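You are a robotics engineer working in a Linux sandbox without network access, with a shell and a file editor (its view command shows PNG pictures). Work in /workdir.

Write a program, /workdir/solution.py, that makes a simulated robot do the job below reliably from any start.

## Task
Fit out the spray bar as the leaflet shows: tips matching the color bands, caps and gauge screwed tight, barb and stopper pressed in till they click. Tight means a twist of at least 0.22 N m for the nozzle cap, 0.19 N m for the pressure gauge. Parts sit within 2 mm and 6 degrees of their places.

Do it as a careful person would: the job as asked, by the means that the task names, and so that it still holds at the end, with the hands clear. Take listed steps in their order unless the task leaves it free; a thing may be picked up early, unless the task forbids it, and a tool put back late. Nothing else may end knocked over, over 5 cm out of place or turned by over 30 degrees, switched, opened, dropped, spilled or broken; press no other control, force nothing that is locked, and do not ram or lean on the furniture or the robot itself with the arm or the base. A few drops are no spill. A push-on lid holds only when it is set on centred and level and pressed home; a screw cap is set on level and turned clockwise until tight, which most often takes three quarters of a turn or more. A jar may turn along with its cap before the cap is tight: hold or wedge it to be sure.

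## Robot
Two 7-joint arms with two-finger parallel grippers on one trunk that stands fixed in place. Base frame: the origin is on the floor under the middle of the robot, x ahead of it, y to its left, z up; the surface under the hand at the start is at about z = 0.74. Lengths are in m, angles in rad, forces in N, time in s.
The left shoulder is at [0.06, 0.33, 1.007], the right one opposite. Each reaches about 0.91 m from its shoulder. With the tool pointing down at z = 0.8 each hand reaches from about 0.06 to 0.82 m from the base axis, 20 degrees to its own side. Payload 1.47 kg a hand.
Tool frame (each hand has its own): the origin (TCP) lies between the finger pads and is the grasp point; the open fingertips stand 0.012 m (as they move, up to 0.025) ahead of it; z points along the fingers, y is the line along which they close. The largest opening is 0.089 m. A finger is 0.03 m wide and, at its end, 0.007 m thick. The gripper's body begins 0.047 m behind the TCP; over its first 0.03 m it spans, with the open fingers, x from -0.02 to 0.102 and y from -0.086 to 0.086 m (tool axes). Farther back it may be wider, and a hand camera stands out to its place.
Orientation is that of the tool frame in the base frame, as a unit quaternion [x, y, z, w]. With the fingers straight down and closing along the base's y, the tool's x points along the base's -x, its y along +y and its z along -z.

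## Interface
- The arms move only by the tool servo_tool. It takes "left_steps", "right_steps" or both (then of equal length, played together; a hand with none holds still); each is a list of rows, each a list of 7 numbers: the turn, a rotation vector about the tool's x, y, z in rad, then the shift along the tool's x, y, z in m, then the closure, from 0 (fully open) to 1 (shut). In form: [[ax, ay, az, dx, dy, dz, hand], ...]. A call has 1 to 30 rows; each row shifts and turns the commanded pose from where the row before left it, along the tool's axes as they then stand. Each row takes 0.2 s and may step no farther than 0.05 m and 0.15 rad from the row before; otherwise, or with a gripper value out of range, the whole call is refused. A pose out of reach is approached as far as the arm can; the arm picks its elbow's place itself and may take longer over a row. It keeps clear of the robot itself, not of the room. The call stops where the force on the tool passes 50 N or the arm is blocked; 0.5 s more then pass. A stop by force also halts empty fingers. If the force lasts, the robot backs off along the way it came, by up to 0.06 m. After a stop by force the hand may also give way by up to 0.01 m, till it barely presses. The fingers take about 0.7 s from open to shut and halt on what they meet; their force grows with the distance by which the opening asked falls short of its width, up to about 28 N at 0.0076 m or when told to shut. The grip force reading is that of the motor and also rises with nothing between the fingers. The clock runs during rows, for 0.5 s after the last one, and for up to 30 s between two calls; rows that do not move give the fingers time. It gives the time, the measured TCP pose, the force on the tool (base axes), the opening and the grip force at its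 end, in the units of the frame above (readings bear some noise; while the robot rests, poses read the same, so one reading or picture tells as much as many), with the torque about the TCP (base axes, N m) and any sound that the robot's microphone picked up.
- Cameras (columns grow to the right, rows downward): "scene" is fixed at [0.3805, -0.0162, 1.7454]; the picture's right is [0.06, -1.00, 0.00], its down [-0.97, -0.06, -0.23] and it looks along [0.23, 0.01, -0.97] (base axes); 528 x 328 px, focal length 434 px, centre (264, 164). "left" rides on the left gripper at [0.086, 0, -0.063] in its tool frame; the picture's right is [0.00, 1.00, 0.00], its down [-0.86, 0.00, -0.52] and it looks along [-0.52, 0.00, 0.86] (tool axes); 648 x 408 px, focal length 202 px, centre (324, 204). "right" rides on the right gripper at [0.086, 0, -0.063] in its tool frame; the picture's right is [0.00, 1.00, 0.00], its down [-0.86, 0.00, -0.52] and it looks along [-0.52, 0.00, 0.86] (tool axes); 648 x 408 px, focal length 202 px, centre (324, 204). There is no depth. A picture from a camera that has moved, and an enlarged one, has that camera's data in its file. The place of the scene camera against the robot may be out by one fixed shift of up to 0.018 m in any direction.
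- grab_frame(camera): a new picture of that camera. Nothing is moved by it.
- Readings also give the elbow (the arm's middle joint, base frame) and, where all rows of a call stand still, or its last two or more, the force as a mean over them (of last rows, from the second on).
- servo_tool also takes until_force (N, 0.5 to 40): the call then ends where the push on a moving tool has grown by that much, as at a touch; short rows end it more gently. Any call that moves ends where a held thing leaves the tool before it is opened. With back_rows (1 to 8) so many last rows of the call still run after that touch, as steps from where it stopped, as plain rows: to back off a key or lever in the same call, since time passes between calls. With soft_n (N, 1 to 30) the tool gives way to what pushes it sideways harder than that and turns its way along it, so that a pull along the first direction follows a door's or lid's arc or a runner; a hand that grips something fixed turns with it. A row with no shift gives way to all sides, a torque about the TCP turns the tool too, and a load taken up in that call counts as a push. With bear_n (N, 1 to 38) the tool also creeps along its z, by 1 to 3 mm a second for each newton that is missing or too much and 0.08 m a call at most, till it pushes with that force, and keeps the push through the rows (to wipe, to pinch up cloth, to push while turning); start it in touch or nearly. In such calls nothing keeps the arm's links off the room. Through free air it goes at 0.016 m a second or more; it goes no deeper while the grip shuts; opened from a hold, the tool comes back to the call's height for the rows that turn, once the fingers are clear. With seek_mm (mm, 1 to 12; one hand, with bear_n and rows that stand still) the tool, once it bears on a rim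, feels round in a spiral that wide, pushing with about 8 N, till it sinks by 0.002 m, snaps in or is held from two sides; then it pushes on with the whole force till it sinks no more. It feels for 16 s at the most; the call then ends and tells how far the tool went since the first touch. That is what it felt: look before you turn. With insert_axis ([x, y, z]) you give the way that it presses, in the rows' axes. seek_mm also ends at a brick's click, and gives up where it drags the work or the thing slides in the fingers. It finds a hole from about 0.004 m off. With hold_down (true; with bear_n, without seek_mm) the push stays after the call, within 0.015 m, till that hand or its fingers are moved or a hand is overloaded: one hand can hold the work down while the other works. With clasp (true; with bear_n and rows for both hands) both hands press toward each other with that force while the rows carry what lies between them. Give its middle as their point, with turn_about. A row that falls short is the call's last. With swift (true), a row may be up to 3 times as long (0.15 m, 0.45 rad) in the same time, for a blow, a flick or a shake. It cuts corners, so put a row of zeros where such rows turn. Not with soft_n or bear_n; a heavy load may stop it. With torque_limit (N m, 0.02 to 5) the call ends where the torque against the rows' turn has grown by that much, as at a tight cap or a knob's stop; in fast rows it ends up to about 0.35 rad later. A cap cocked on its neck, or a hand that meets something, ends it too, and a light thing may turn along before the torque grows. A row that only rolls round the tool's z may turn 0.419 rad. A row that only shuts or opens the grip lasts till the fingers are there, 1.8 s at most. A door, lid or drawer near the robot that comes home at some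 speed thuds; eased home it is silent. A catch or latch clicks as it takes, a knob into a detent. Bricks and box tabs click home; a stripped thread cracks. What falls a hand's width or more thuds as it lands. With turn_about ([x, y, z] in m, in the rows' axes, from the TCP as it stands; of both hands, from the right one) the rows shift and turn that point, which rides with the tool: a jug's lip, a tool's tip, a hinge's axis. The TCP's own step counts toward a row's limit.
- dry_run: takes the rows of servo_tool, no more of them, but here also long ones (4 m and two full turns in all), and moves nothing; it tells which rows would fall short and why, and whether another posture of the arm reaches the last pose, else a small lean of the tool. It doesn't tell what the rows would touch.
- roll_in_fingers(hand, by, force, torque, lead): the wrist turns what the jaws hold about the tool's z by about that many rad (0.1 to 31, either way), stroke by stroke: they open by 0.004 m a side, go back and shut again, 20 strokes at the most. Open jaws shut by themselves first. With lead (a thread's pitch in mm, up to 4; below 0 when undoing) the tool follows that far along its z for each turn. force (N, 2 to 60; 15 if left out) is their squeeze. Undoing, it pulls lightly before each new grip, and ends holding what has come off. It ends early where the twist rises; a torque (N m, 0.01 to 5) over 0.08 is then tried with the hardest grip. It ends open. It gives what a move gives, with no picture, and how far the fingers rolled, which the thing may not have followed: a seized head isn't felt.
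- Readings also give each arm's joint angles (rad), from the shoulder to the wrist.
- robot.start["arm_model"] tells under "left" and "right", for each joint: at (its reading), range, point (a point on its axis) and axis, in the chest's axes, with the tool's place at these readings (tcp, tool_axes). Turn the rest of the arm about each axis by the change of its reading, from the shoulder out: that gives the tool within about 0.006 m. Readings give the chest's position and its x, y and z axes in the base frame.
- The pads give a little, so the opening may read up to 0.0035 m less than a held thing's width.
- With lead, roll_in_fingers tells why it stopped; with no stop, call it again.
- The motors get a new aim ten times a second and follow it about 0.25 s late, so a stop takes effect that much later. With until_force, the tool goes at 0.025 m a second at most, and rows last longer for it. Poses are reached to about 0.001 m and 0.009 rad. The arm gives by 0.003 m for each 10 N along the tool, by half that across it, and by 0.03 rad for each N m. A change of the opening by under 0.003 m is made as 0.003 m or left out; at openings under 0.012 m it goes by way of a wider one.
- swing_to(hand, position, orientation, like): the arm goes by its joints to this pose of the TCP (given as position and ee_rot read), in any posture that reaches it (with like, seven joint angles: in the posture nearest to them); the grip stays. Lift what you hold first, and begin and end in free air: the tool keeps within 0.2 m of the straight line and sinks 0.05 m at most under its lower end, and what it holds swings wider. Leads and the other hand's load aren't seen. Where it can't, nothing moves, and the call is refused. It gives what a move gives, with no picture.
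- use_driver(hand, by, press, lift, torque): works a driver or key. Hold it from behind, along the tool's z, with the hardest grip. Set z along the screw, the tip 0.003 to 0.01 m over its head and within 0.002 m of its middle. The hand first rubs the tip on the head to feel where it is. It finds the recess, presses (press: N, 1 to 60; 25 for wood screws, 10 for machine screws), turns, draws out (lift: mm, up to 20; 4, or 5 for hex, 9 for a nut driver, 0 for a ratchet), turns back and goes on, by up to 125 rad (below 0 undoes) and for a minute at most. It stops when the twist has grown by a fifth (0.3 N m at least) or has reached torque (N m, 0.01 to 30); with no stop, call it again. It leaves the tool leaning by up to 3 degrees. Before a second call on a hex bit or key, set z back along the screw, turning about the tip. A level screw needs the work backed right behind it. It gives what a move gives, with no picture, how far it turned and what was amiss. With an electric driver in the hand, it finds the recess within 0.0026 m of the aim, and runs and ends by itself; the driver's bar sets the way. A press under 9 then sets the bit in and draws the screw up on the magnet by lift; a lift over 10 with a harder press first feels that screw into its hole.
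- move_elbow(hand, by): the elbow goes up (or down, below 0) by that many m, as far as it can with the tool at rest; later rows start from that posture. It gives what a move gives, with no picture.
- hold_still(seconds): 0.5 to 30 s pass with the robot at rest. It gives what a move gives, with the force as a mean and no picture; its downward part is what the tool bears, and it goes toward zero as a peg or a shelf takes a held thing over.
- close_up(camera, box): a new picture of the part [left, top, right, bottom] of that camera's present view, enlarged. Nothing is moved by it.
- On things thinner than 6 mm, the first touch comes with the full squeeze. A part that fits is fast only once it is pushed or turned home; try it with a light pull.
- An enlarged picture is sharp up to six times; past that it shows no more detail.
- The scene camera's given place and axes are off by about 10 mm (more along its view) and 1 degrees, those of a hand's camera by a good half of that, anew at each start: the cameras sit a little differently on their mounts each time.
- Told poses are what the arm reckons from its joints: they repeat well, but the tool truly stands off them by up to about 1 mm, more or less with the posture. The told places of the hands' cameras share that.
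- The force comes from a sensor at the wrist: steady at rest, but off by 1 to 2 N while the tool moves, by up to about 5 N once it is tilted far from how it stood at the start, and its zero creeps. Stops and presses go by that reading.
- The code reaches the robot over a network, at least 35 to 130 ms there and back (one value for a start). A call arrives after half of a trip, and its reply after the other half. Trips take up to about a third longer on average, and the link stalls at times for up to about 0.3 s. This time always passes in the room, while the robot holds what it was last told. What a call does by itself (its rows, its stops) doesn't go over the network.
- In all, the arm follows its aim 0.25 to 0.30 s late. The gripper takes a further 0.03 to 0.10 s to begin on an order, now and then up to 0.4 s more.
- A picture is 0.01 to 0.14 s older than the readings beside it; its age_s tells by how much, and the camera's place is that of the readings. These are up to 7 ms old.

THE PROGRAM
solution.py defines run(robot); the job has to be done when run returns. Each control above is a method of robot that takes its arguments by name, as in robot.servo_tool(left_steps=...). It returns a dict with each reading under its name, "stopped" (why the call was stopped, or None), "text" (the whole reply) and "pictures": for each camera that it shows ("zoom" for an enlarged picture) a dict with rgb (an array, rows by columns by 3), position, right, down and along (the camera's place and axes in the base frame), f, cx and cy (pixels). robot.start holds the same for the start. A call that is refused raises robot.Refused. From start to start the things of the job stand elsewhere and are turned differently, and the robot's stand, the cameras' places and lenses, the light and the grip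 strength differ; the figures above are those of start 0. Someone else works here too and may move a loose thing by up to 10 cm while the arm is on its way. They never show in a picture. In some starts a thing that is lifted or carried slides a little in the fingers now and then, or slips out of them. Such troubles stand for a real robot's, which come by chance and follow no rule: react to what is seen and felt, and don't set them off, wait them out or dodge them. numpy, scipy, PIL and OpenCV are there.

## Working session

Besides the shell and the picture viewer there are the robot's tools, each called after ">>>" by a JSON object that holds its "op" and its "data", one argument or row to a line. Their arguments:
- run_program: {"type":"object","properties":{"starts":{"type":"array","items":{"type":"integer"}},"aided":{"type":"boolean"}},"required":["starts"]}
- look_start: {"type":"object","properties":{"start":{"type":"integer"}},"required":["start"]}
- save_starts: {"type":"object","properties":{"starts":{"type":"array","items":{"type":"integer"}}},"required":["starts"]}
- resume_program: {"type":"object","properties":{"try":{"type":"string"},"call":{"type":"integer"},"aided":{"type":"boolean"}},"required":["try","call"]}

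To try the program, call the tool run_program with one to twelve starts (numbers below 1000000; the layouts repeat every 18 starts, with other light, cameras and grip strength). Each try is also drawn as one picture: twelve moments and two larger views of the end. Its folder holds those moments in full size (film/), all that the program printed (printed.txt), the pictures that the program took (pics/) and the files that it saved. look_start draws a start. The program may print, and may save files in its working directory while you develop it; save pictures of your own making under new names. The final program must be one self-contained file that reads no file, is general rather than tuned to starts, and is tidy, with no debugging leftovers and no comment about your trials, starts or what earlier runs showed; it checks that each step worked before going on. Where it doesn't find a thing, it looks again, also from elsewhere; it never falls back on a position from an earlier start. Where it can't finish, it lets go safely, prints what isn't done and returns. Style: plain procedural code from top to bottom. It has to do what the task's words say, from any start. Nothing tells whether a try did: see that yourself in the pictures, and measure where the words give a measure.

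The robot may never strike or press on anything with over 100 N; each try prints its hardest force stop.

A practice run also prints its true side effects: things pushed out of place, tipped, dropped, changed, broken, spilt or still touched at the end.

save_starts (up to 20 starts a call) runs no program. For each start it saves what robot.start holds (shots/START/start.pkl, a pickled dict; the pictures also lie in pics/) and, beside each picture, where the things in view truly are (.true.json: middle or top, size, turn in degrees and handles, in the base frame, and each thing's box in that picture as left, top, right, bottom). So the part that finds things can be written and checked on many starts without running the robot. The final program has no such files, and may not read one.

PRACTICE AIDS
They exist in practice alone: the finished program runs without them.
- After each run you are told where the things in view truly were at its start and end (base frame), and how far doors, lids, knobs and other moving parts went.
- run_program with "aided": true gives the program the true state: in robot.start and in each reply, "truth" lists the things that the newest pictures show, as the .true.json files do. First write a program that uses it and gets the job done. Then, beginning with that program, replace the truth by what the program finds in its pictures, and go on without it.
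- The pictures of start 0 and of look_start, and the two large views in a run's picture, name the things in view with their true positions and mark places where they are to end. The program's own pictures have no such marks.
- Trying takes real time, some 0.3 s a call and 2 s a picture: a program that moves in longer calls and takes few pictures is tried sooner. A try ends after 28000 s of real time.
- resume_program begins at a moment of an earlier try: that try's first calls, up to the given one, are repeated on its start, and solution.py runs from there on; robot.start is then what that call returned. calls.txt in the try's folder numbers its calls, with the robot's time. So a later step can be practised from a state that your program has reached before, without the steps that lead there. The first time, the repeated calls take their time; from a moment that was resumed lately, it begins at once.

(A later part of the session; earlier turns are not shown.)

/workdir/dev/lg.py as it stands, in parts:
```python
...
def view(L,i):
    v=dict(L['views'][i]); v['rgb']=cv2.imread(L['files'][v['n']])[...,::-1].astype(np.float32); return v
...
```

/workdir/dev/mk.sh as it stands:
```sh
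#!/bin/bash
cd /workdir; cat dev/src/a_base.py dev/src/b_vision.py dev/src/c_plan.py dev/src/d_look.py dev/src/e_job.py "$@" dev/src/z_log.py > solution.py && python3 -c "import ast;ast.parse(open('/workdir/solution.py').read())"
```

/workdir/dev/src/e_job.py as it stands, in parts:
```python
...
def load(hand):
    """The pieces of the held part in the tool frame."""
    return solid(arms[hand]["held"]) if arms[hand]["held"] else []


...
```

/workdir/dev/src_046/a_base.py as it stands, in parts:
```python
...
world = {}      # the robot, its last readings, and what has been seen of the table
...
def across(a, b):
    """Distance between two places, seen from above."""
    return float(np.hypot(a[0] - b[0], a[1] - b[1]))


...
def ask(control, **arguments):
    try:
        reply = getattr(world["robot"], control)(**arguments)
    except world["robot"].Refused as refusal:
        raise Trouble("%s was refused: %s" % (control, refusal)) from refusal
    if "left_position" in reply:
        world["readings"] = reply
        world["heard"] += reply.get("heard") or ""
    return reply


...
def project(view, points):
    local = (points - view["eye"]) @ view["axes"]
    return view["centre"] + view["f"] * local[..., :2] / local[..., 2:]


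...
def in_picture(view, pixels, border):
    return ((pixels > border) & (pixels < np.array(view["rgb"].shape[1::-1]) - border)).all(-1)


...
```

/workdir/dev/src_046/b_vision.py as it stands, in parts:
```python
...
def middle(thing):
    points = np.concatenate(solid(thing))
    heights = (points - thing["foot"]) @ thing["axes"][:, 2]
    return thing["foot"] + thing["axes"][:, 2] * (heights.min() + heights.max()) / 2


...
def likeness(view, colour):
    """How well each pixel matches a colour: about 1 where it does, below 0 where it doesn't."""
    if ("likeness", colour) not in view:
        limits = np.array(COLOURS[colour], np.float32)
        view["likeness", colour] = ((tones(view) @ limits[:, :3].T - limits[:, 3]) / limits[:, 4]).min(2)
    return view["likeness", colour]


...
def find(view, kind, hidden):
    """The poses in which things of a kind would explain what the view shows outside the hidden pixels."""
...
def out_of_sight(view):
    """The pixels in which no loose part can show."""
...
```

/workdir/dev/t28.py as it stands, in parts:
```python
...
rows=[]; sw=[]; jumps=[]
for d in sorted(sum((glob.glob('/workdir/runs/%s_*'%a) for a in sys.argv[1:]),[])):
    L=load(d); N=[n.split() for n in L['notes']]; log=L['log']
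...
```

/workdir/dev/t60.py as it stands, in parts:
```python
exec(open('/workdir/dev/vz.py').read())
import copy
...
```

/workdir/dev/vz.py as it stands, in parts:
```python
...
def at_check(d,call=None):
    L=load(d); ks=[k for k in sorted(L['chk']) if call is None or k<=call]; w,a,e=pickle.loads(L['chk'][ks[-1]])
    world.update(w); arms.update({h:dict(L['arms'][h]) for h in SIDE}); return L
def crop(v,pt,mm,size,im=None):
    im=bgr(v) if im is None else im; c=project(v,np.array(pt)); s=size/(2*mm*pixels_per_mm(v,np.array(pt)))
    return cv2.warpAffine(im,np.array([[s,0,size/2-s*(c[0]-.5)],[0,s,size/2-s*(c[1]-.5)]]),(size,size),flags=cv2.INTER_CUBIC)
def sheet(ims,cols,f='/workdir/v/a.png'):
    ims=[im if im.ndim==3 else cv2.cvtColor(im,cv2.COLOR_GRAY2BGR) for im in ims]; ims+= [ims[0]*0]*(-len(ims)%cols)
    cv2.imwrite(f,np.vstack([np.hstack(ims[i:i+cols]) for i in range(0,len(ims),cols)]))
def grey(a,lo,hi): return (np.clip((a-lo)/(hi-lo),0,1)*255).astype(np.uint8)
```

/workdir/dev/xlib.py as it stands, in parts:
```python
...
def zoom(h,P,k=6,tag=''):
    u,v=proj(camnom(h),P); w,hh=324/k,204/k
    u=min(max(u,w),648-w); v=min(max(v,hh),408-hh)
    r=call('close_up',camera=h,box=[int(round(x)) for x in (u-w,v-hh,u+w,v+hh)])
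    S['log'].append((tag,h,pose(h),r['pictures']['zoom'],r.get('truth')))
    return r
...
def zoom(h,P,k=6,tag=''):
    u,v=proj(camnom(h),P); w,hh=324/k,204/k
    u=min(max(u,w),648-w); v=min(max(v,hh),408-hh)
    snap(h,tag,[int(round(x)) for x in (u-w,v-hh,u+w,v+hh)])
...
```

```bash
cd /workdir; ls runs/046_start120 runs/046_start120/pics | head -20; tail -30 runs/046_start120/calls.txt | cut -c1-260; cat runs/046_start120/printed.txt; python3 - <<'E'
import cv2,glob,numpy as np
ims=[]
for d in sorted(glob.glob('/workdir/runs/046_*')):
    f=sorted(glob.glob(d+'/film/*.png'))[-1]; im=cv2.imread(f); print(im.shape,end=' ')
    h,w=im.shape[:2]; c=im[int(h*0.12):int(h*0.88),int(w*0.38):int(w*0.86)]; c=cv2.resize(c,(320,int(320*c.shape[0]/c.shape[1])),interpolation=cv2.INTER_CUBIC)
    cv2.putText(c,d[-3:],(4,18),0,0.6,(0,255,255),2); ims.append(c)
cv2.imwrite('/workdir/v/a.png',np.vstack([np.hstack(ims[i:i+4]) for i in range(0,12,4)]))
E
```

```text
runs/046_start120:
calls.txt
film
film.png
pics
printed.txt
solution.py

runs/046_start120/pics:
000_left.json
000_left.png
000_right.json
000_right.png
000_scene.json
000_scene.png
010_zoom.json
010_zoom.png
012_zoom.json
012_zoom.png
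013_zoom.json
1187 1800.6 s dry_run
1188 1802.5 s servo_tool
1189 1802.6 s dry_run
1190 1803.4 s servo_tool
1191 1803.5 s close_up
1192 1803.7 s dry_run
1193 1805.3 s servo_tool
1194 1805.3 s dry_run
1195 1806.2 s servo_tool
1196 1807.2 s servo_tool
1197 1808.0 s servo_tool
1198 1810.8 s servo_tool
1199 1813.8 s servo_tool
1200 1816.0 s servo_tool
1201 1817.2 s servo_tool
1202 1817.3 s dry_run
1203 1818.4 s servo_tool
1204 1818.5 s dry_run
1205 1819.3 s servo_tool
1206 1820.1 s servo_tool
1207 1821.0 s servo_tool
1208 1823.4 s servo_tool
1209 1826.9 s servo_tool
1210 1829.5 s servo_tool
1211 1830.8 s servo_tool
1212 1833.9 s servo_tool
1213 1836.2 s swing_to
1214 1838.2 s servo_tool
1215 1838.2 s dry_run
1216 1839.3 s servo_tool
The barb is not fitted yet: the left arm stopped on its way: stopped in row 30 (left hand): the held thing left the tool; the commanded pose is now the measured one.
The barb is not fitted yet: the left arm stopped on its way: stopped in row 23 (left hand): the held thing left the tool; the commanded pose is now the measured one.
All parts are fitted.
(400, 640, 3) (400, 640, 3) (400, 640, 3) (400, 640, 3) (400, 640, 3) (400, 640, 3) (400, 640, 3) (400, 640, 3) (400, 640, 3) (400, 640, 3) (400, 640, 3) (400, 640, 3) 
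```

View /workdir/v/a.png

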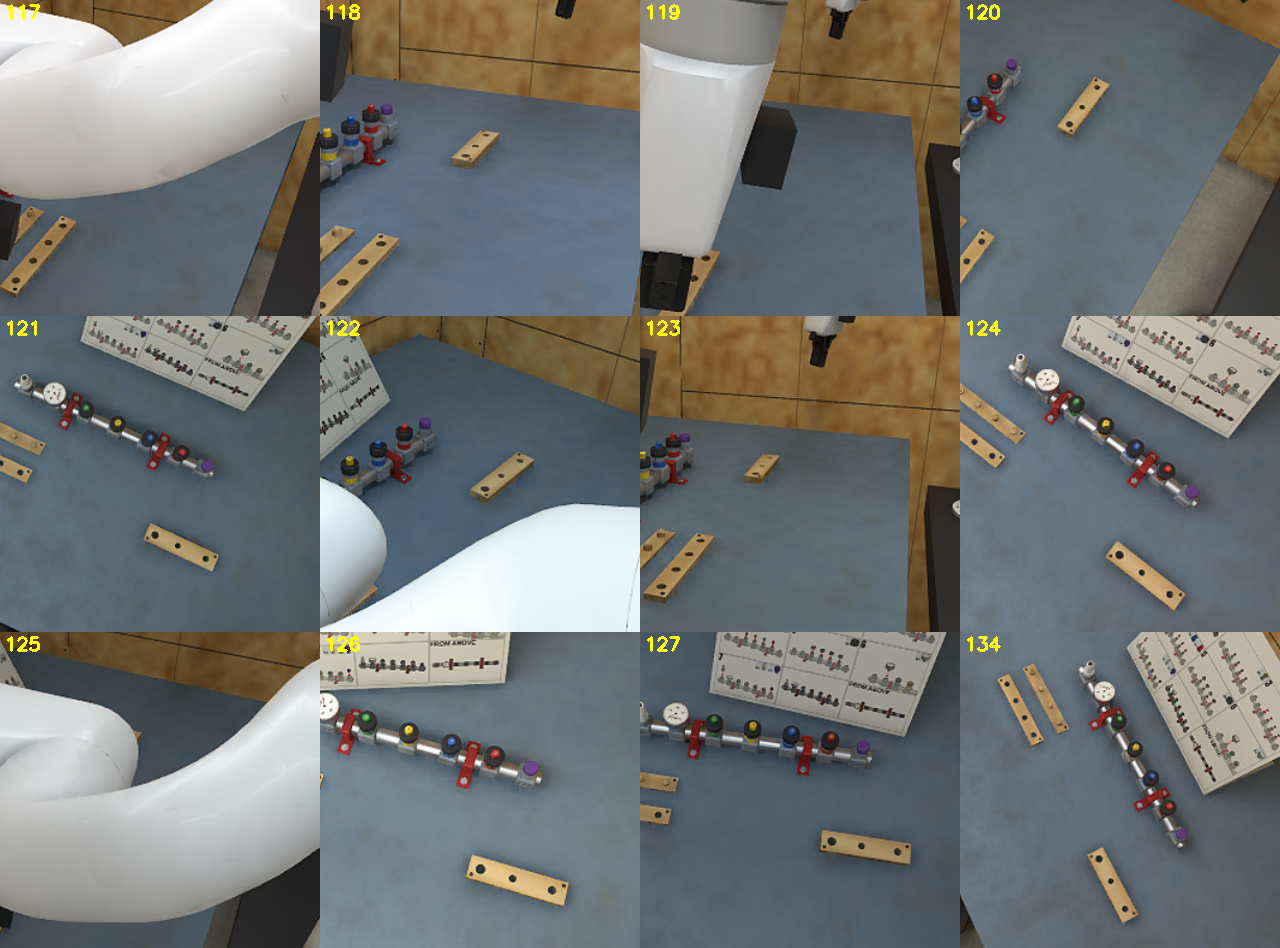

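```bash
cd /workdir; cat runs/046_start120/pics/010_zoom.json | head -c 600; echo; cat > dev/endpics.py <<'E'
import cv2,glob,json,numpy as np,os,sys
ims=[]
for d in sorted(glob.glob('/workdir/runs/%s_*'%sys.argv[1])):
    fs=sorted(glob.glob(d+'/pics/*zoom.png'),key=lambda f:int(os.path.basename(f).split('_')[0]))
    def ground(f,z=0.81):
        j=json.load(open(f[:-3]+'json')); im=cv2.imread(f); h,w=im.shape[:2]
        r=np.array(j['along'])+np.array(j['right'])*(w/2-j['cx'])/j['f']+np.array(j['down'])*(h/2-j['cy'])/j['f']; p=np.array(j['position'])
        return p+r*(z-p[2])/r[2],j['f']
    last,_=ground(fs[-1]); pick=None
    for f in fs[::-1]:
        g,foc=ground(f)
        if foc>1000 and abs(g[0]-last[0])<0.03 and abs(g[1]-last[1]-0.435)<0.03: pick=f; break
    for f in (pick,fs[-1]):
        im=cv2.resize(cv2.imread(f),(324,204),interpolation=cv2.INTER_AREA) if f else np.zeros((204,324,3),np.uint8)
        cv2.putText(im,d.split('start')[-1],(4,18),0,0.6,(0,255,255),2); ims.append(im)
ims+=[ims[0]*0]*(-len(ims)%4)
cv2.imwrite('/workdir/v/a.png',np.vstack([np.hstack(ims[i:i+4]) for i in range(0,len(ims),4)]))
E
python3 dev/endpics.py 046
```

```text
{"position": [0.5953, 0.4205, 1.1175], "right": [-0.0054, -1.0, 0.0032], "down": [-1.0, 0.0054, 0.0072], "along": [-0.0072, -0.0032, -1.0], "f": 808.2, "cx": 324.0, "cy": 0.0, "age_s": 0.041}
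```

View /workdir/v/a.png

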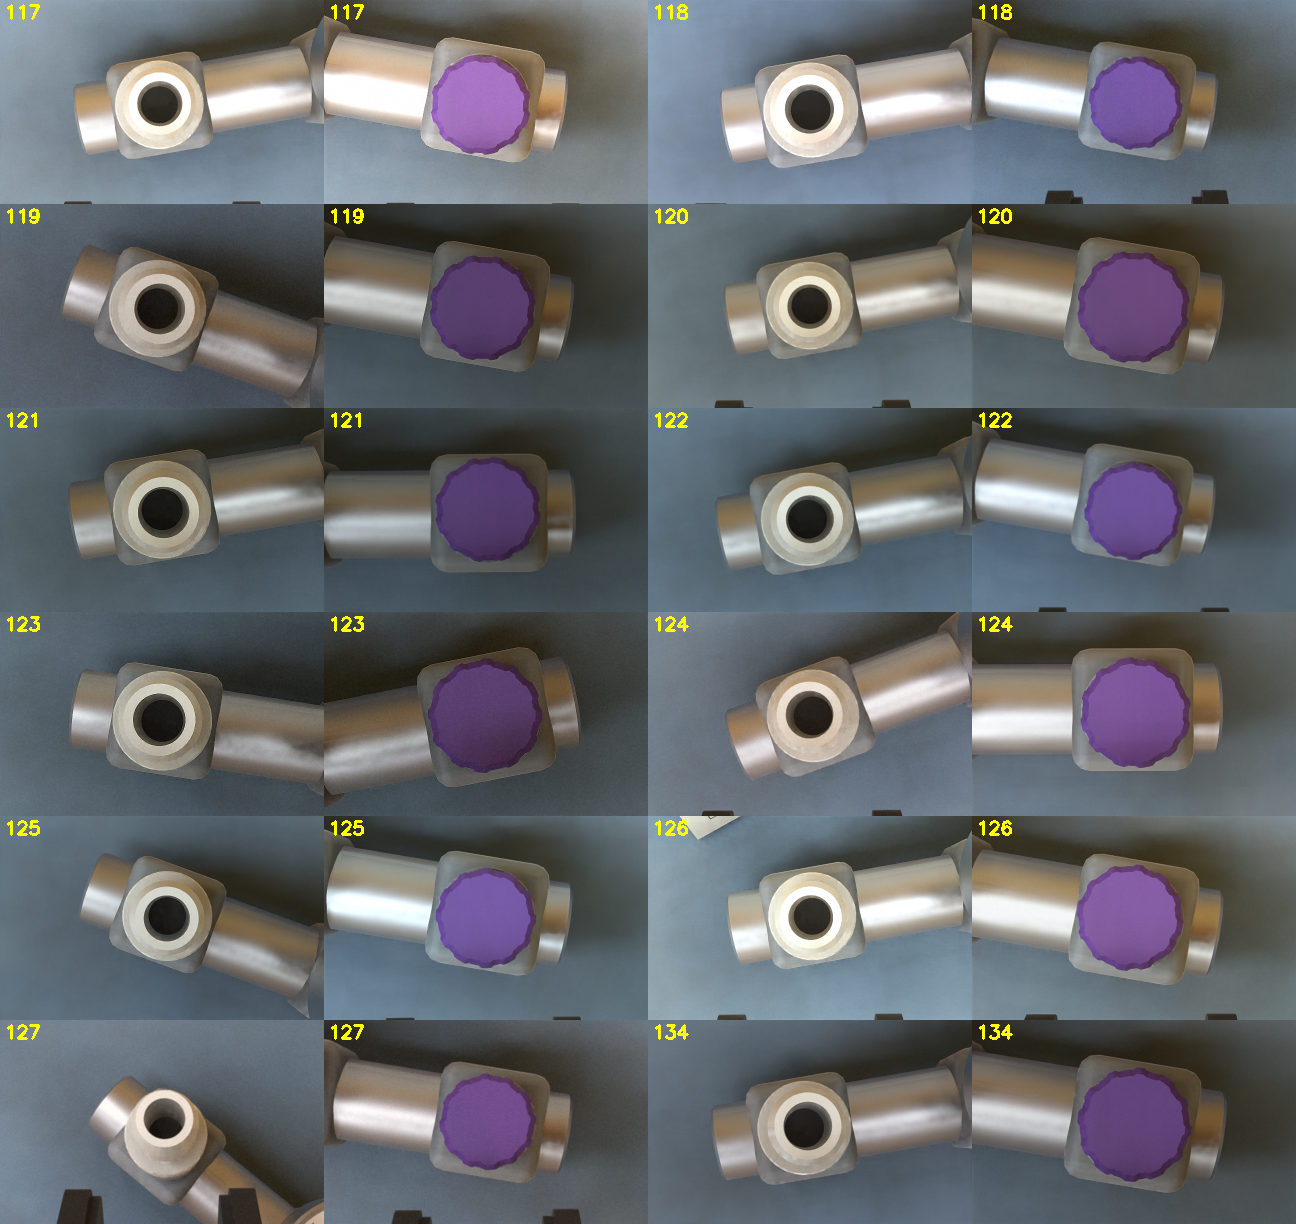

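```bash
cd /workdir; cat > dev/fp.py <<'E'
import cv2,glob,json,numpy as np,os,sys
d,a,b=sys.argv[1],int(sys.argv[2]),int(sys.argv[3]); cols=int(sys.argv[4]) if len(sys.argv)>4 else 6
fs=[f for f in sorted(glob.glob(d+'/pics/*zoom.png'),key=lambda f:int(os.path.basename(f).split('_')[0])) if a<=int(os.path.basename(f).split('_')[0])<=b]
w=1296//cols; ims=[]
for f in fs:
    j=json.load(open(f[:-3]+'json'))
    if len(sys.argv)>5 and j['f']<400: continue
    im=cv2.resize(cv2.imread(f),(w,w*408//648),interpolation=cv2.INTER_AREA); cv2.putText(im,os.path.basename(f).split('_')[0]+' %d,%d'%tuple(np.array(j['position'][:2])*1e3),(2,12),0,0.42,(0,255,255),1); ims.append(im)
ims+=[ims[0]*0]*(-len(ims)%cols)
cv2.imwrite('/workdir/v/a.png',np.vstack([np.hstack(ims[i:i+cols]) for i in range(0,len(ims),cols)]))
E
python3 dev/fp.py runs/046_start126 60 480 7 x; cp v/a.png v/b.png; python3 dev/fp.py runs/046_start119 960 1200 6; sed -n '985,1110p' runs/046_start119/calls.txt | awk '{printf "%s:%s:%s ", $1,$2,substr($4,1,4)}'
```

```text
985:1455.7:serv 986:1455.7:clos 987:1457.5:serv 988:1458.8:swin 989:1460.4:serv 990:1460.4:clos 991:1462.0:serv 992:1463.4:swin 993:1465.0:serv 994:1465.0:clos 995:1466.8:serv 996:1469.0:swin 997:1471.2:serv 998:1471.2:clos 999:1474.2:serv 1000:1475.7:swin 1001:1476.7:serv 1002:1476.8:clos 1003:1477.8:serv 1004:1479.2:swin 1005:1481.2:serv 1006:1483.2:serv 1007:1484.4:swin 1008:1486.2:serv 1009:1486.2:clos 1010:1488.0:serv 1011:1489.2:swin 1012:1490.8:serv 1013:1490.8:clos 1014:1493.6:serv 1015:1494.9:swin 1016:1496.9:serv 1017:1499.7:serv 1018:1501.4:swin 1019:1503.0:serv 1020:1503.0:clos 1021:1503.1:dry_ 1022:1504.7:serv 1023:1504.7:clos 1024:1517.1:dry_ 1025:1519.0:serv 1026:1522.7:swin 1027:1524.8:serv 1028:1527.8:serv 1029:1528.8:swin 1030:1531.8:serv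 1031:1534.7:serv 1032:1535.5:swin 1033:1537.7:serv 1034:1539.3:hold 1035:1540.2:serv 1036:1541.2:serv 1037:1541.3:dry_ 1038:1541.4:dry_ 1039:1542.3:serv 1040:1544.5:swin 1041:1547.3:serv 1042:1547.4:dry_ 1043:1550.0:serv 1044:1550.0:clos 1045:1550.1:dry_ 1046:1554.9:serv 1047:1555.0:clos 1048:1557.6:serv 1049:1558.8:swin 1050:1560.4:serv 1051:1560.5:clos 1052:1562.1:serv 1053:1563.5:swin 1054:1565.1:serv 1055:1565.1:clos 1056:1566.7:serv 1057:1568.9:swin 1058:1571.9:serv 1059:1571.9:clos 1060:1574.1:serv 1061:1575.5:swin 1062:1576.4:serv 1063:1576.5:clos 1064:1577.5:serv 1065:1579.7:swin 1066:1581.8:serv 1067:1583.8:serv 1068:1585.1:swin 1069:1586.8:serv 1070:1586.8:clos 1071:1588.5:serv 1072:1589.7:swin 1073:1591.3:serv 1074:1591.3:clos 1075:1594.3:serv 1076:1595.8:swin 1077:1597.8:serv 1078:1600.6:serv 1079:1602.1:swin 1080:1603.7:serv 1081:1603.8:clos 1082:1603.8:dry_ 1083:1605.5:serv 1084:1605.6:clos 1085:1617.7:dry_ 1086:1624.1:serv 1087:1624.2:dry_ 1088:1628.8:serv 1089:1628.8:clos 1090:1630.7:serv 1091:1631.5:serv 1092:1634.3:serv 1093:1635.0:serv 1094:1636.0:serv 1095:1637.8:serv 1096:1637.9:dry_ 1097:1644.1:serv 1098:1644.1:dry_ 1099:1644.9:serv 1100:1648.0:serv 1101:1649.0:serv 1102:1650.6:serv 1103:1650.7:dry_ 1104:1654.5:serv 1105:1654.5:clos 1106:1654.6:dry_ 1107:1656.4:serv 1108:1656.4:clos 1109:1657.1:dry_ 1110:1659.5:serv 
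```

View /workdir/v/b.png

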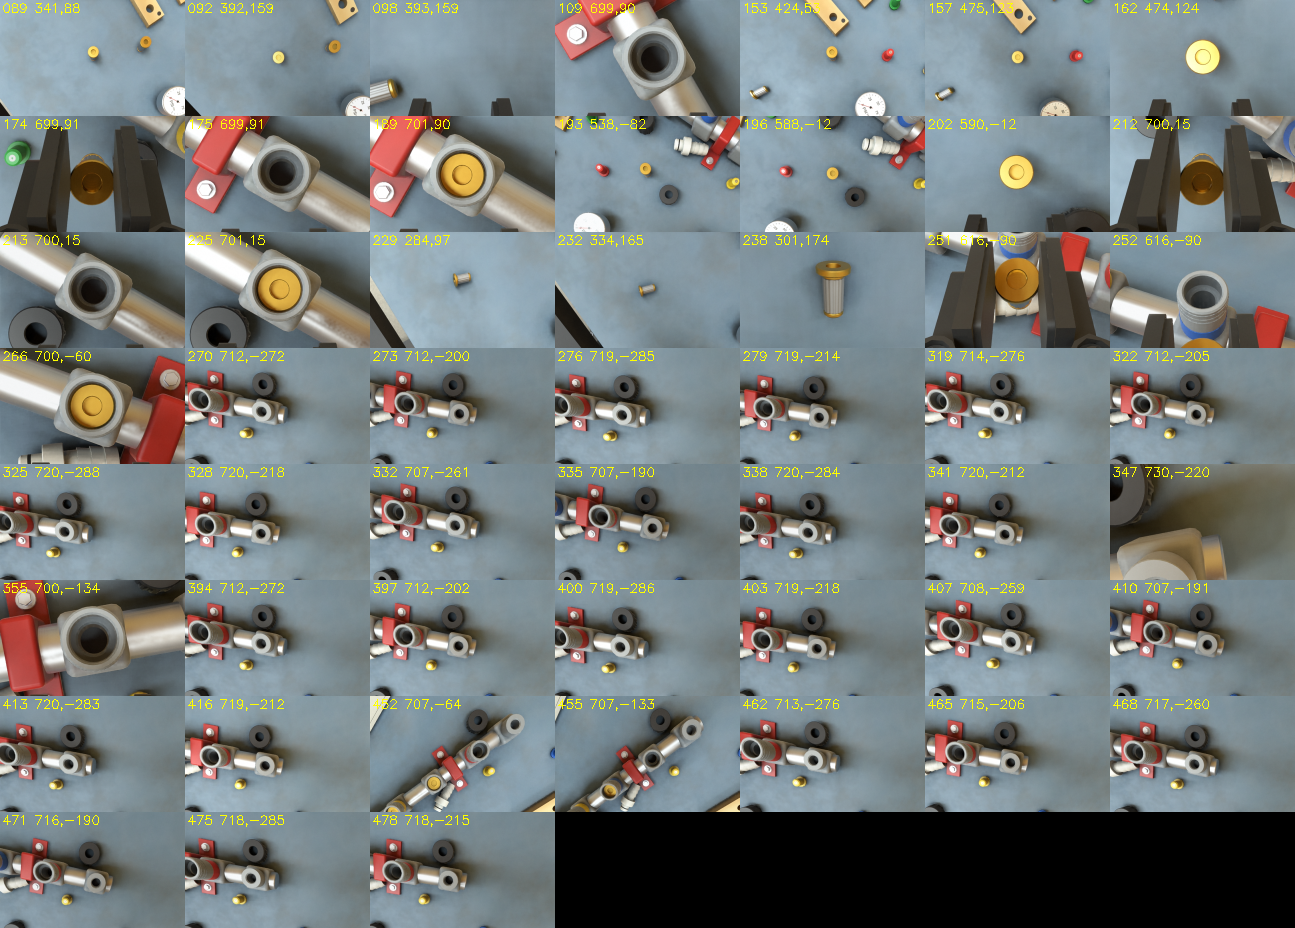

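View /workdir/v/a.png

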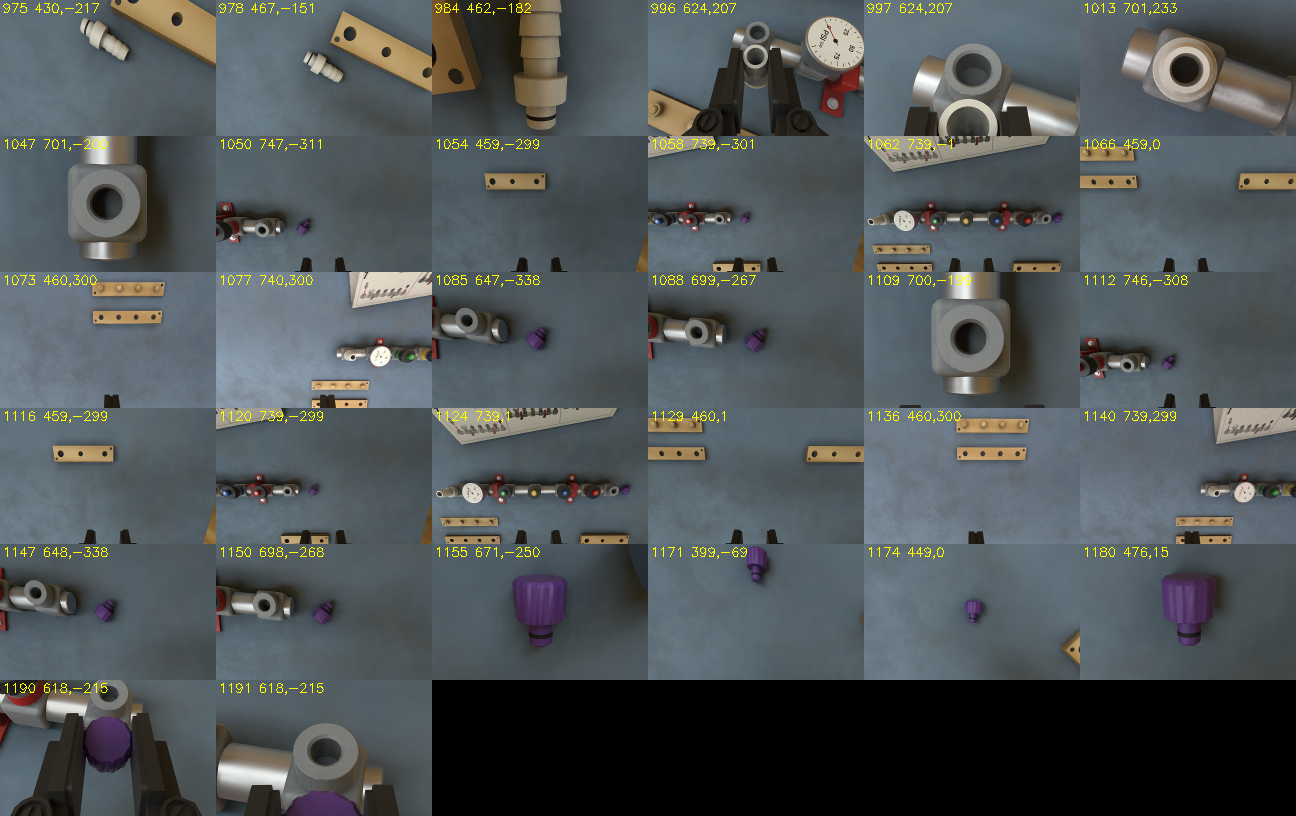

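```bash
cd /workdir; dev/mk.sh
```

```text
(no output)
```

>>> {"op": "run_program", "data": {
  "starts": [119,126]
}}

```text
start 119: the program ran to its end; ended at 1753 s after 1180 calls; force stops 0; side effects: none; picture: runs/047_start119/film.png
truly, at the start (base frame, m): tip strainer middle [0.795, 0.074, 0.753], turned 107.0 degrees; tip gasket middle [0.59, 0.32, 0.757], turned -90.0 degrees; green spray tip middle [0.64, 0.248, 0.75], turned 41.0 degrees; tip strainer middle [0.367, 0.166, 0.753], turned 13.0 degrees; tip gasket middle [0.586, 0.293, 0.748], turned -82.0 degrees; yellow spray tip middle [0.361, 0.075, 0.75], turned 153.0 degrees; tip strainer middle [0.401, 0.292, 0.753], turned -95.0 degrees; tip gasket middle [0.598, 0.236, 0.748], turned -97.0 degrees; blue spray tip middle [0.495, -0.032, 0.75], turned -100.0 degrees; tip strainer middle [0.646, 0.185, 0.753], turned -36.0 degrees; tip gasket middle [0.59, 0.17, 0.757], turned -90.0 degrees; red spray tip middle [0.621, -0.021, 0.75], turned -172.0 degrees; nozzle cap middle [0.574, -0.115, 0.749], turned 80.0 degrees; nozzle cap middle [0.628, -0.226, 0.749], turned -103.0 degrees; nozzle cap middle [0.616, -0.365, 0.749], turned 129.0 degrees; nozzle cap middle [0.613, -0.285, 0.749], turned -100.0 degrees
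truly, at the end (base frame, m): tip strainer middle [0.7, -0.06, 0.8], turned 90.0 degrees; tip gasket middle [0.7, 0.09, 0.815], turned -52.0 degrees; green spray tip middle [0.7, 0.09, 0.827], turned 31.0 degrees; tip strainer middle [0.7, -0.135, 0.8], turned -97.0 degrees; tip gasket middle [0.7, 0.015, 0.815], turned 169.0 degrees; yellow spray tip middle [0.7, 0.015, 0.827], turned 41.0 degrees; tip strainer middle [0.7, 0.09, 0.8], turned -129.0 degrees; tip gasket middle [0.701, -0.06, 0.815], turned -148.0 degrees; blue spray tip middle [0.7, -0.06, 0.827], turned -64.0 degrees; tip strainer middle [0.7, 0.015, 0.8], turned -62.0 degrees; tip gasket middle [0.7, -0.135, 0.815], turned -111.0 degrees; red spray tip middle [0.7, -0.135, 0.827], turned 175.0 degrees; nozzle cap middle [0.7, 0.09, 0.816], turned 101.0 degrees; nozzle cap middle [0.7, 0.015, 0.816], turned -84.0 degrees; nozzle cap middle [0.7, -0.135, 0.816], turned 106.0 degrees; nozzle cap middle [0.7, -0.06, 0.816], turned -41.0 degrees
The strainer is not fitted yet: the right arm stopped on its way: stopped in row 18 (right hand): the held thing left the tool; the commanded pose is now the measured one.
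The strainer is not fitted yet: the strainer is not where it was seen.
The stopper is not fitted yet: the right arm does not reach its pose.
All parts are fitted.

start 126: the program ran to its end; ended at 3091 s after 1880 calls; force stops 0; side effects: none; picture: runs/047_start126/film.png
truly, at the start (base frame, m): tip strainer middle [0.646, 0.282, 0.753], turned 162.0 degrees; tip gasket middle [0.59, 0.32, 0.757], turned -90.0 degrees; green spray tip middle [0.619, 0.116, 0.75], turned -31.0 degrees; tip strainer middle [0.475, 0.124, 0.753], turned 178.0 degrees; tip gasket middle [0.59, 0.27, 0.757], turned -90.0 degrees; yellow spray tip middle [0.655, -0.155, 0.75], turned -9.0 degrees; tip strainer middle [0.589, -0.012, 0.753], turned 110.0 degrees; tip gasket middle [0.59, 0.22, 0.757], turned -90.0 degrees; blue spray tip middle [0.609, -0.277, 0.75], turned -86.0 degrees; tip strainer middle [0.393, 0.159, 0.753], turned 21.0 degrees; tip gasket middle [0.59, 0.17, 0.757], turned -90.0 degrees; red spray tip middle [0.551, 0.058, 0.75], turned 166.0 degrees; nozzle cap middle [0.575, -0.066, 0.749], turned -137.0 degrees; nozzle cap middle [0.66, 0.033, 0.749], turned -124.0 degrees; nozzle cap middle [0.74, -0.181, 0.749], turned -105.0 degrees; nozzle cap middle [0.414, -0.31, 0.749], turned 156.0 degrees
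truly, at the end (base frame, m): tip strainer middle [0.7, -0.135, 0.8], turned 134.0 degrees; tip gasket middle [0.7, 0.091, 0.815], turned -57.0 degrees; green spray tip middle [0.7, 0.09, 0.827], turned -43.0 degrees; tip strainer middle [0.7, -0.06, 0.8], turned 73.0 degrees; tip gasket middle [0.7, 0.015, 0.815], turned -114.0 degrees; yellow spray tip middle [0.7, 0.015, 0.827], turned 6.0 degrees; tip strainer middle [0.7, 0.015, 0.8], turned 116.0 degrees; tip gasket middle [0.7, -0.06, 0.815], turned -123.0 degrees; blue spray tip middle [0.7, -0.06, 0.827], turned -116.0 degrees; tip strainer middle [0.7, 0.09, 0.799], turned -5.0 degrees; tip gasket middle [0.701, -0.135, 0.815], turned -111.0 degrees; red spray tip middle [0.7, -0.135, 0.827], turned 144.0 degrees; nozzle cap middle [0.7, 0.09, 0.816], turned -122.0 degrees; nozzle cap middle [0.7, -0.135, 0.816], turned 33.0 degrees; nozzle cap middle [0.7, -0.06, 0.816], turned -141.0 degrees; nozzle cap middle [0.7, 0.015, 0.816], turned -175.0 degrees
The strainer is not fitted yet: the jaws did not shut on the strainer.
The strainer is not fitted yet: the strainer is not where it was seen.
The strainer is not fitted yet: the strainer is not where it was seen.
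The strainer is not fitted yet: the strainer is not where it was seen.
The strainer is not fitted yet: the strainer is not where it was seen.
The strainer is not fitted yet: the strainer is not where it was seen.
The cap is not fitted yet: the right arm stopped on its way: stopped in row 9 (right hand): the held thing left the tool; the commanded pose is now the measured one.
The cap is not fitted yet: the right arm stopped on its way: stopped in row 5 (right hand): the held thing left the tool; the commanded pose is now the measured one.
The cap is not fitted yet: the fingers met something beside the cap.
All parts are fitted.
```

```bash
cd /workdir; grep -n "close\|PLAN\|TROUBLE\|hover" runs/047_start126/notes.txt | cut -d: -f2- | awk '$2<1000' | cut -c1-150 | head -90; echo; awk '$2>1010 && $2<1130' runs/047_start119/notes.txt | cut -c1-250 | head -30
```

```text
 124 74 close [('strainer', 0.79)]
 124 74 PLAN strainer [392.4, 159.0] 0  right 0.16 [60.0, 30.0, 30.0, 30.0] 21.5 0.0 1.0
 129 79 hover strainer [-0.2, 0.6, 0.0] 0.61
 158 101 PLAN strainer [474.3, 123.6] 0  right 0.14 [50.0, 30.0, 30.0, 30.0] 21.5 0.0 1.0
 170 107 hover strainer [0.3, 0.4, 0.0] 0.93
 177 112 TROUBLE  the jaws did not shut on the strainer [0.5, 0.1, 0.8]
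 249 159 close [('strainer', 0.82)]
 249 159 PLAN strainer [587.1, -12.0] 0  left 0.16 [-30.0, 30.0, -30.0, 30.0] 21.5 0.0 1.0
 254 164 hover strainer [1.2, -0.6, 0.0] 0.95
 290 193 close [('strainer', 0.59)]
 290 193 PLAN strainer [452.4, 191.7] 83 relay left 5.87 [110.3, -18.0, -30.0, 65.0] 13.5 -18.0 1.0
 310 198 hover strainer [1.0, -1.7, 0.0] 0.9
 349 221 close [('strainer', 0.83)]
 349 221 PLAN strainer [439.7, -90.3] 0  left 0.44 [-80.0, 30.0, -30.0, 30.0] 21.5 0.0 1.0
 354 226 hover strainer [0.7, -0.9, 0.0] 0.93
 392 258 close [('yellow tip', 0.89)]
 409 268 close []
 414 274 close []
 414 274 TROUBLE none strainer None
 470 311 close []
 485 321 close [('yellow tip', 0.37)]
 490 327 close [('strainer', 0.41)]
 490 327 PLAN strainer [717.4, -217.8] 0 relay right 9.06 [-10.0, 0.0, 50.0, 0.0] 13.5 14.0 1.0
 524 332 hover strainer [4.5, -2.3, 0.0] 0.13
 524 332 TROUBLE  the strainer is not where it was seen [0.6, -0.2, 0.8]
 592 380 close [('strainer', 0.41)]
 592 380 PLAN strainer [717.8, -218.8] 0 relay right 10.29 [170.0, 0.0, 50.0, 0.0] 13.5 -14.0 1.0
 632 386 hover strainer [-0.9, 0.6, 0.0] 0.14
 632 386 TROUBLE  the strainer is not where it was seen [0.8, -0.2, 0.8]
 696 431 close []
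 715 441 close []
 721 447 close [('strainer', 0.36)]
 721 447 TROUBLE none strainer [0.7, -0.2, 0.8]
 811 487 close [('strainer', 0.37)]
 816 493 close []
 816 493 PLAN strainer [717.5, -214.4] 0 relay right 11.1 [-10.0, 0.0, 50.0, 0.0] 21.5 14.0 1.0
 850 498 hover strainer [1.5, 2.1, 0.0] 0.04
 850 498 TROUBLE  the strainer is not where it was seen [0.6, -0.2, 0.8]
 912 543 close []
 929 553 close [('strainer', 0.37)]
 929 553 PLAN strainer [718.1, -211.6] 0 relay right 12.36 [170.0, 0.0, 50.0, 0.0] 20.5 -14.0 1.0
 969 559 hover strainer [-4.6, 2.9, 0.0] 0.01
 969 559 TROUBLE  the strainer is not where it was seen [0.8, -0.2, 0.8]
1038 604 close []
1054 614 close [('strainer', 0.4)]
1054 614 PLAN strainer [718.0, -210.5] 0 relay right 13.15 [-10.0, 0.0, 50.0, 0.0] 21.5 14.0 1.0
1087 619 hover strainer [-1.4, 1.6, 0.0] 0.13
1087 619 TROUBLE  the strainer is not where it was seen [0.6, -0.2, 0.8]
1159 667 close []
1165 673 close []
1165 673 TROUBLE none strainer None
1223 710 close []
1241 720 close []
1247 726 close [('strainer', 0.37)]
1247 726 TROUBLE none strainer [0.7, -0.2, 0.8]
1324 761 close [('strainer', 0.89)]
1324 761 PLAN strainer [644.6, 281.8] 0  left 0.27 [0.0, 30.0, -40.0, 30.0] 21.5 0.0 1.0
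1329 766 hover strainer [0.7, 0.1, 0.0] 0.97
1365 792 PLAN gasket [589.5, 319.7] 0  left 1.93 [-60.0, 30.0, -20.0, 30.0] -0.5 0.0 0.67
1377 798 hover gasket [0.4, 0.3, 0.0] 0.96
1420 831 PLAN gasket [589.4, 270.0] 0  right 1.82 [50.0, 35.0, 30.0, 35.0] -0.5 -2.0 0.73
1439 840 hover gasket [0.6, 0.2, 0.0] 0.91
1480 872 PLAN gasket [589.1, 219.9] 0  right 1.36 [50.0, 35.0, 20.0, 35.0] -0.5 -2.0 0.73
1492 878 hover gasket [0.8, 0.3, 0.0] 0.92
1552 924 close [('gasket', 0.77)]
1552 924 PLAN gasket [588.8, 169.7] 0  right 1.86 [40.0, 35.0, 20.0, 35.0] -0.5 -2.0 0.73
1572 933 hover gasket [0.8, 0.4, 0.0] 0.91
1615 967 PLAN green tip [617.2, 116.3] 0  right 1.31 [40.0, 30.0, 30.0, 30.0] 5.55 0.0 0.71
1628 973 hover green tip [1.2, 0.0, 0.0] 0.94

1488 1012 hover barb [-0.2, 0.2, 0.0] 0.66
1494 1014 down False [0.9, -0.7, 0.2] [-0.6, 0.6, 1.2]
1495 1016 shut 17.5 27.9 [-0.7, 0.6, 1.0]
1506 1023 held barb [0.5, 0.1] 0.85 slid [0.6, 0.1, -0.3] -0.02 0.78 17.5
1506 1024 port inlet [0.7, 0.0] 0.92
1513 1028 feed [0.0, 0.0] 0.81 28.64 [0.2, -0.3] [-0.8, 0.6, 1.2]
1515 1029 bear 10.0 {} [1.2, 1.4, 0.3] [-2.3, -1.6, 9.5] 17.5  
1516 1030 bear 2.0 {'soft_n': 3.0} [0.2, -0.2, -5.7] [-0.6, 0.7, 1.1] 17.5  
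1516 1030 sought 6.47 22.94 [0.5, -0.3]
1522 1033 gate [19.8, 60.2] [1.1, 0.4, -0.3, 1.9, -1.8, 0.3, 2.2]
1534 1041 sits barb [-1.6, -0.3, 2.1] 0.88
1544 1049 bear 25.0 {'soft_n': 3.0} [-0.6, -0.3, -1.3] [-1.5, 1.5, 24.8] 0.0 snap 
1546 1050 bear 2.0 {'soft_n': 3.0} [-2.9, 0.8, -1.1] [1.8, -0.9, 2.3] 0.0  
1546 1050 tamp 1.94 [-2.9, 0.8] [20.0, 30.0] snap
1547 1051 PLAN stopper [699.1, -268.0] 90 relay right 7.82 [147.8, 5.0, 35.0, 5.0] -2.5 -20.0 1.0
1566 1057 SHORT [-5.0, 0.5, 2.2] [0.0, 1.2, 0.2, 0.4, -0.1, 1.7, -2.5]
1572 1060 SHORT [-6.2, -1.1, 3.4] [0.0, 1.1, 0.2, 0.4, -0.1, 1.6, -2.5]
1577 1063 SHORT [-5.9, 1.1, 2.3] [0.0, 1.2, 0.2, 0.4, -0.1, 1.7, -2.5]
1577 1063 TROUBLE  the right arm does not reach its pose [0.7, -0.3, 0.9]
1581 1067 DRY 16 1 right hand would fall short: row 1 (row 1: the arm is stretched; short by 0.008 m and 0.0 rad; another posture of the arm reaches the last pose) [0.0, 1.1, 0.1, 0.4, -0.1, 1.7, -2.5]
1581 1068 DRY 14 1 right hand would fall short: row 1 (row 1: the arm is stretched; short by 0.008 m and 0.0 rad; another posture of the arm reaches the last pose) [0.0, 1.1, 0.1, 0.4, -0.1, 1.7, -2.5]
1582 1069 SHORT [144.9, 4.6, -73.3] [0.0, 1.1, 0.1, 0.4, 0.0, 1.7, -2.5]
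1589 1074 sits stopper [0.7, 2.1, 0.1] 0.0
1644 1114 close [('stopper', 0.77)]
1644 1114 PLAN stopper [699.4, -267.5] 90 relay right 7.83 [147.8, -15.0, 35.0, -15.0] -23.5 -22.0 0.48
1666 1119 hover stopper [-0.1, -0.4, 0.0] 0.92
1670 1121 down False [-0.9, 0.6, -0.1] [-0.5, 0.7, 0.7]
1673 1124 shut 12.2 27.5 [-0.7, 0.8, 1.0]
```

```bash
cd /workdir; cat > /tmp/t7.py <<'E'
exec(open('/workdir/dev/vz.py').read())
L=at_check('/workdir/runs/047_start126',260)
tgt=np.array([0.6455,0.282,0.76]); ims=[]
idx=[i for i,v in enumerate(L['views']) if 'survey' in v['stack'] and v['call']<780]
print([(p['kind'],np.round(middle(p)[:2]*1e3).tolist(),round(p['agreed'],2)) for p in world['parts'] if across(middle(p),tgt)<0.08])
for i in idx:
    v=view(L,i)
    if not in_picture(v,project(v,tgt),20): continue
    f=[t for t in find(v,'strainer',out_of_sight(v)) if across(middle(t),tgt)<0.02]
    c=crop(v,tgt,35,160); h=crop(v,tgt,35,160,np.dstack([grey(likeness(v,'yellow'),-1,1),grey(likeness(v,'yellow'),-0.01,0.01),out_of_sight(v).astype(np.uint8)*255]))
    cv2.putText(c,'%d %s'%(v['call'],[round(t['match'],2) for t in f]),(2,12),0,0.4,(0,255,255),1)
    ims.append(np.vstack([c,h]))
sheet(ims[:24],8)
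E
python3 /tmp/t7.py; grep -c SHORT runs/0{36,39,44,45}_*/notes.txt | grep -v ":0"; grep -h "PLAN stopper" runs/*_start{65,83,101}/notes.txt | cut -c1-150
```

```text
[('gasket', [589.0, 269.0], 0.81), ('gasket', [589.0, 319.0], 0.76)]
runs/036_start81/notes.txt:3
runs/044_start102/notes.txt:1
1427 966 PLAN stopper [698.6, -268.0] 90 relay right 7.82 [147.7, 5.0, 35.0, 5.0] -2.5 -20.0 1.0
1481 995 PLAN stopper [531.1, -1.2] 90 relay right 4.1 [34.9, 0.0, 35.0, 0.0] 10.5 -14.0 1.0
1514 1020 PLAN stopper [439.1, 20.1] 90  right 3.57 [35.0, -25.0, 10.0, 65.0] 7.5 -18.0 0.7
1390 931 PLAN stopper [698.7, -266.9] 90 relay right 7.06 [147.6, 5.0, 35.0, 5.0] -2.5 -20.0 1.0
1435 954 PLAN stopper [531.3, -1.2] 90 relay right 4.1 [35.0, 0.0, 35.0, 0.0] 10.5 -14.0 1.0
1467 978 PLAN stopper [439.9, 19.9] 90  right 3.57 [34.6, -25.0, 10.0, 65.0] 7.5 -18.0 0.7
1449 972 PLAN stopper [699.2, -266.7] 90 relay right 7.82 [148.1, 5.0, 35.0, 5.0] -2.5 -20.0 1.0
1500 1000 PLAN stopper [528.5, 1.5] 90 relay right 4.12 [35.1, 0.0, 35.0, 0.0] 10.5 -14.0 1.0
1531 1024 PLAN stopper [440.4, 29.6] 90  right 3.57 [35.6, -25.0, 10.0, 65.0] 7.5 -18.0 0.7
```

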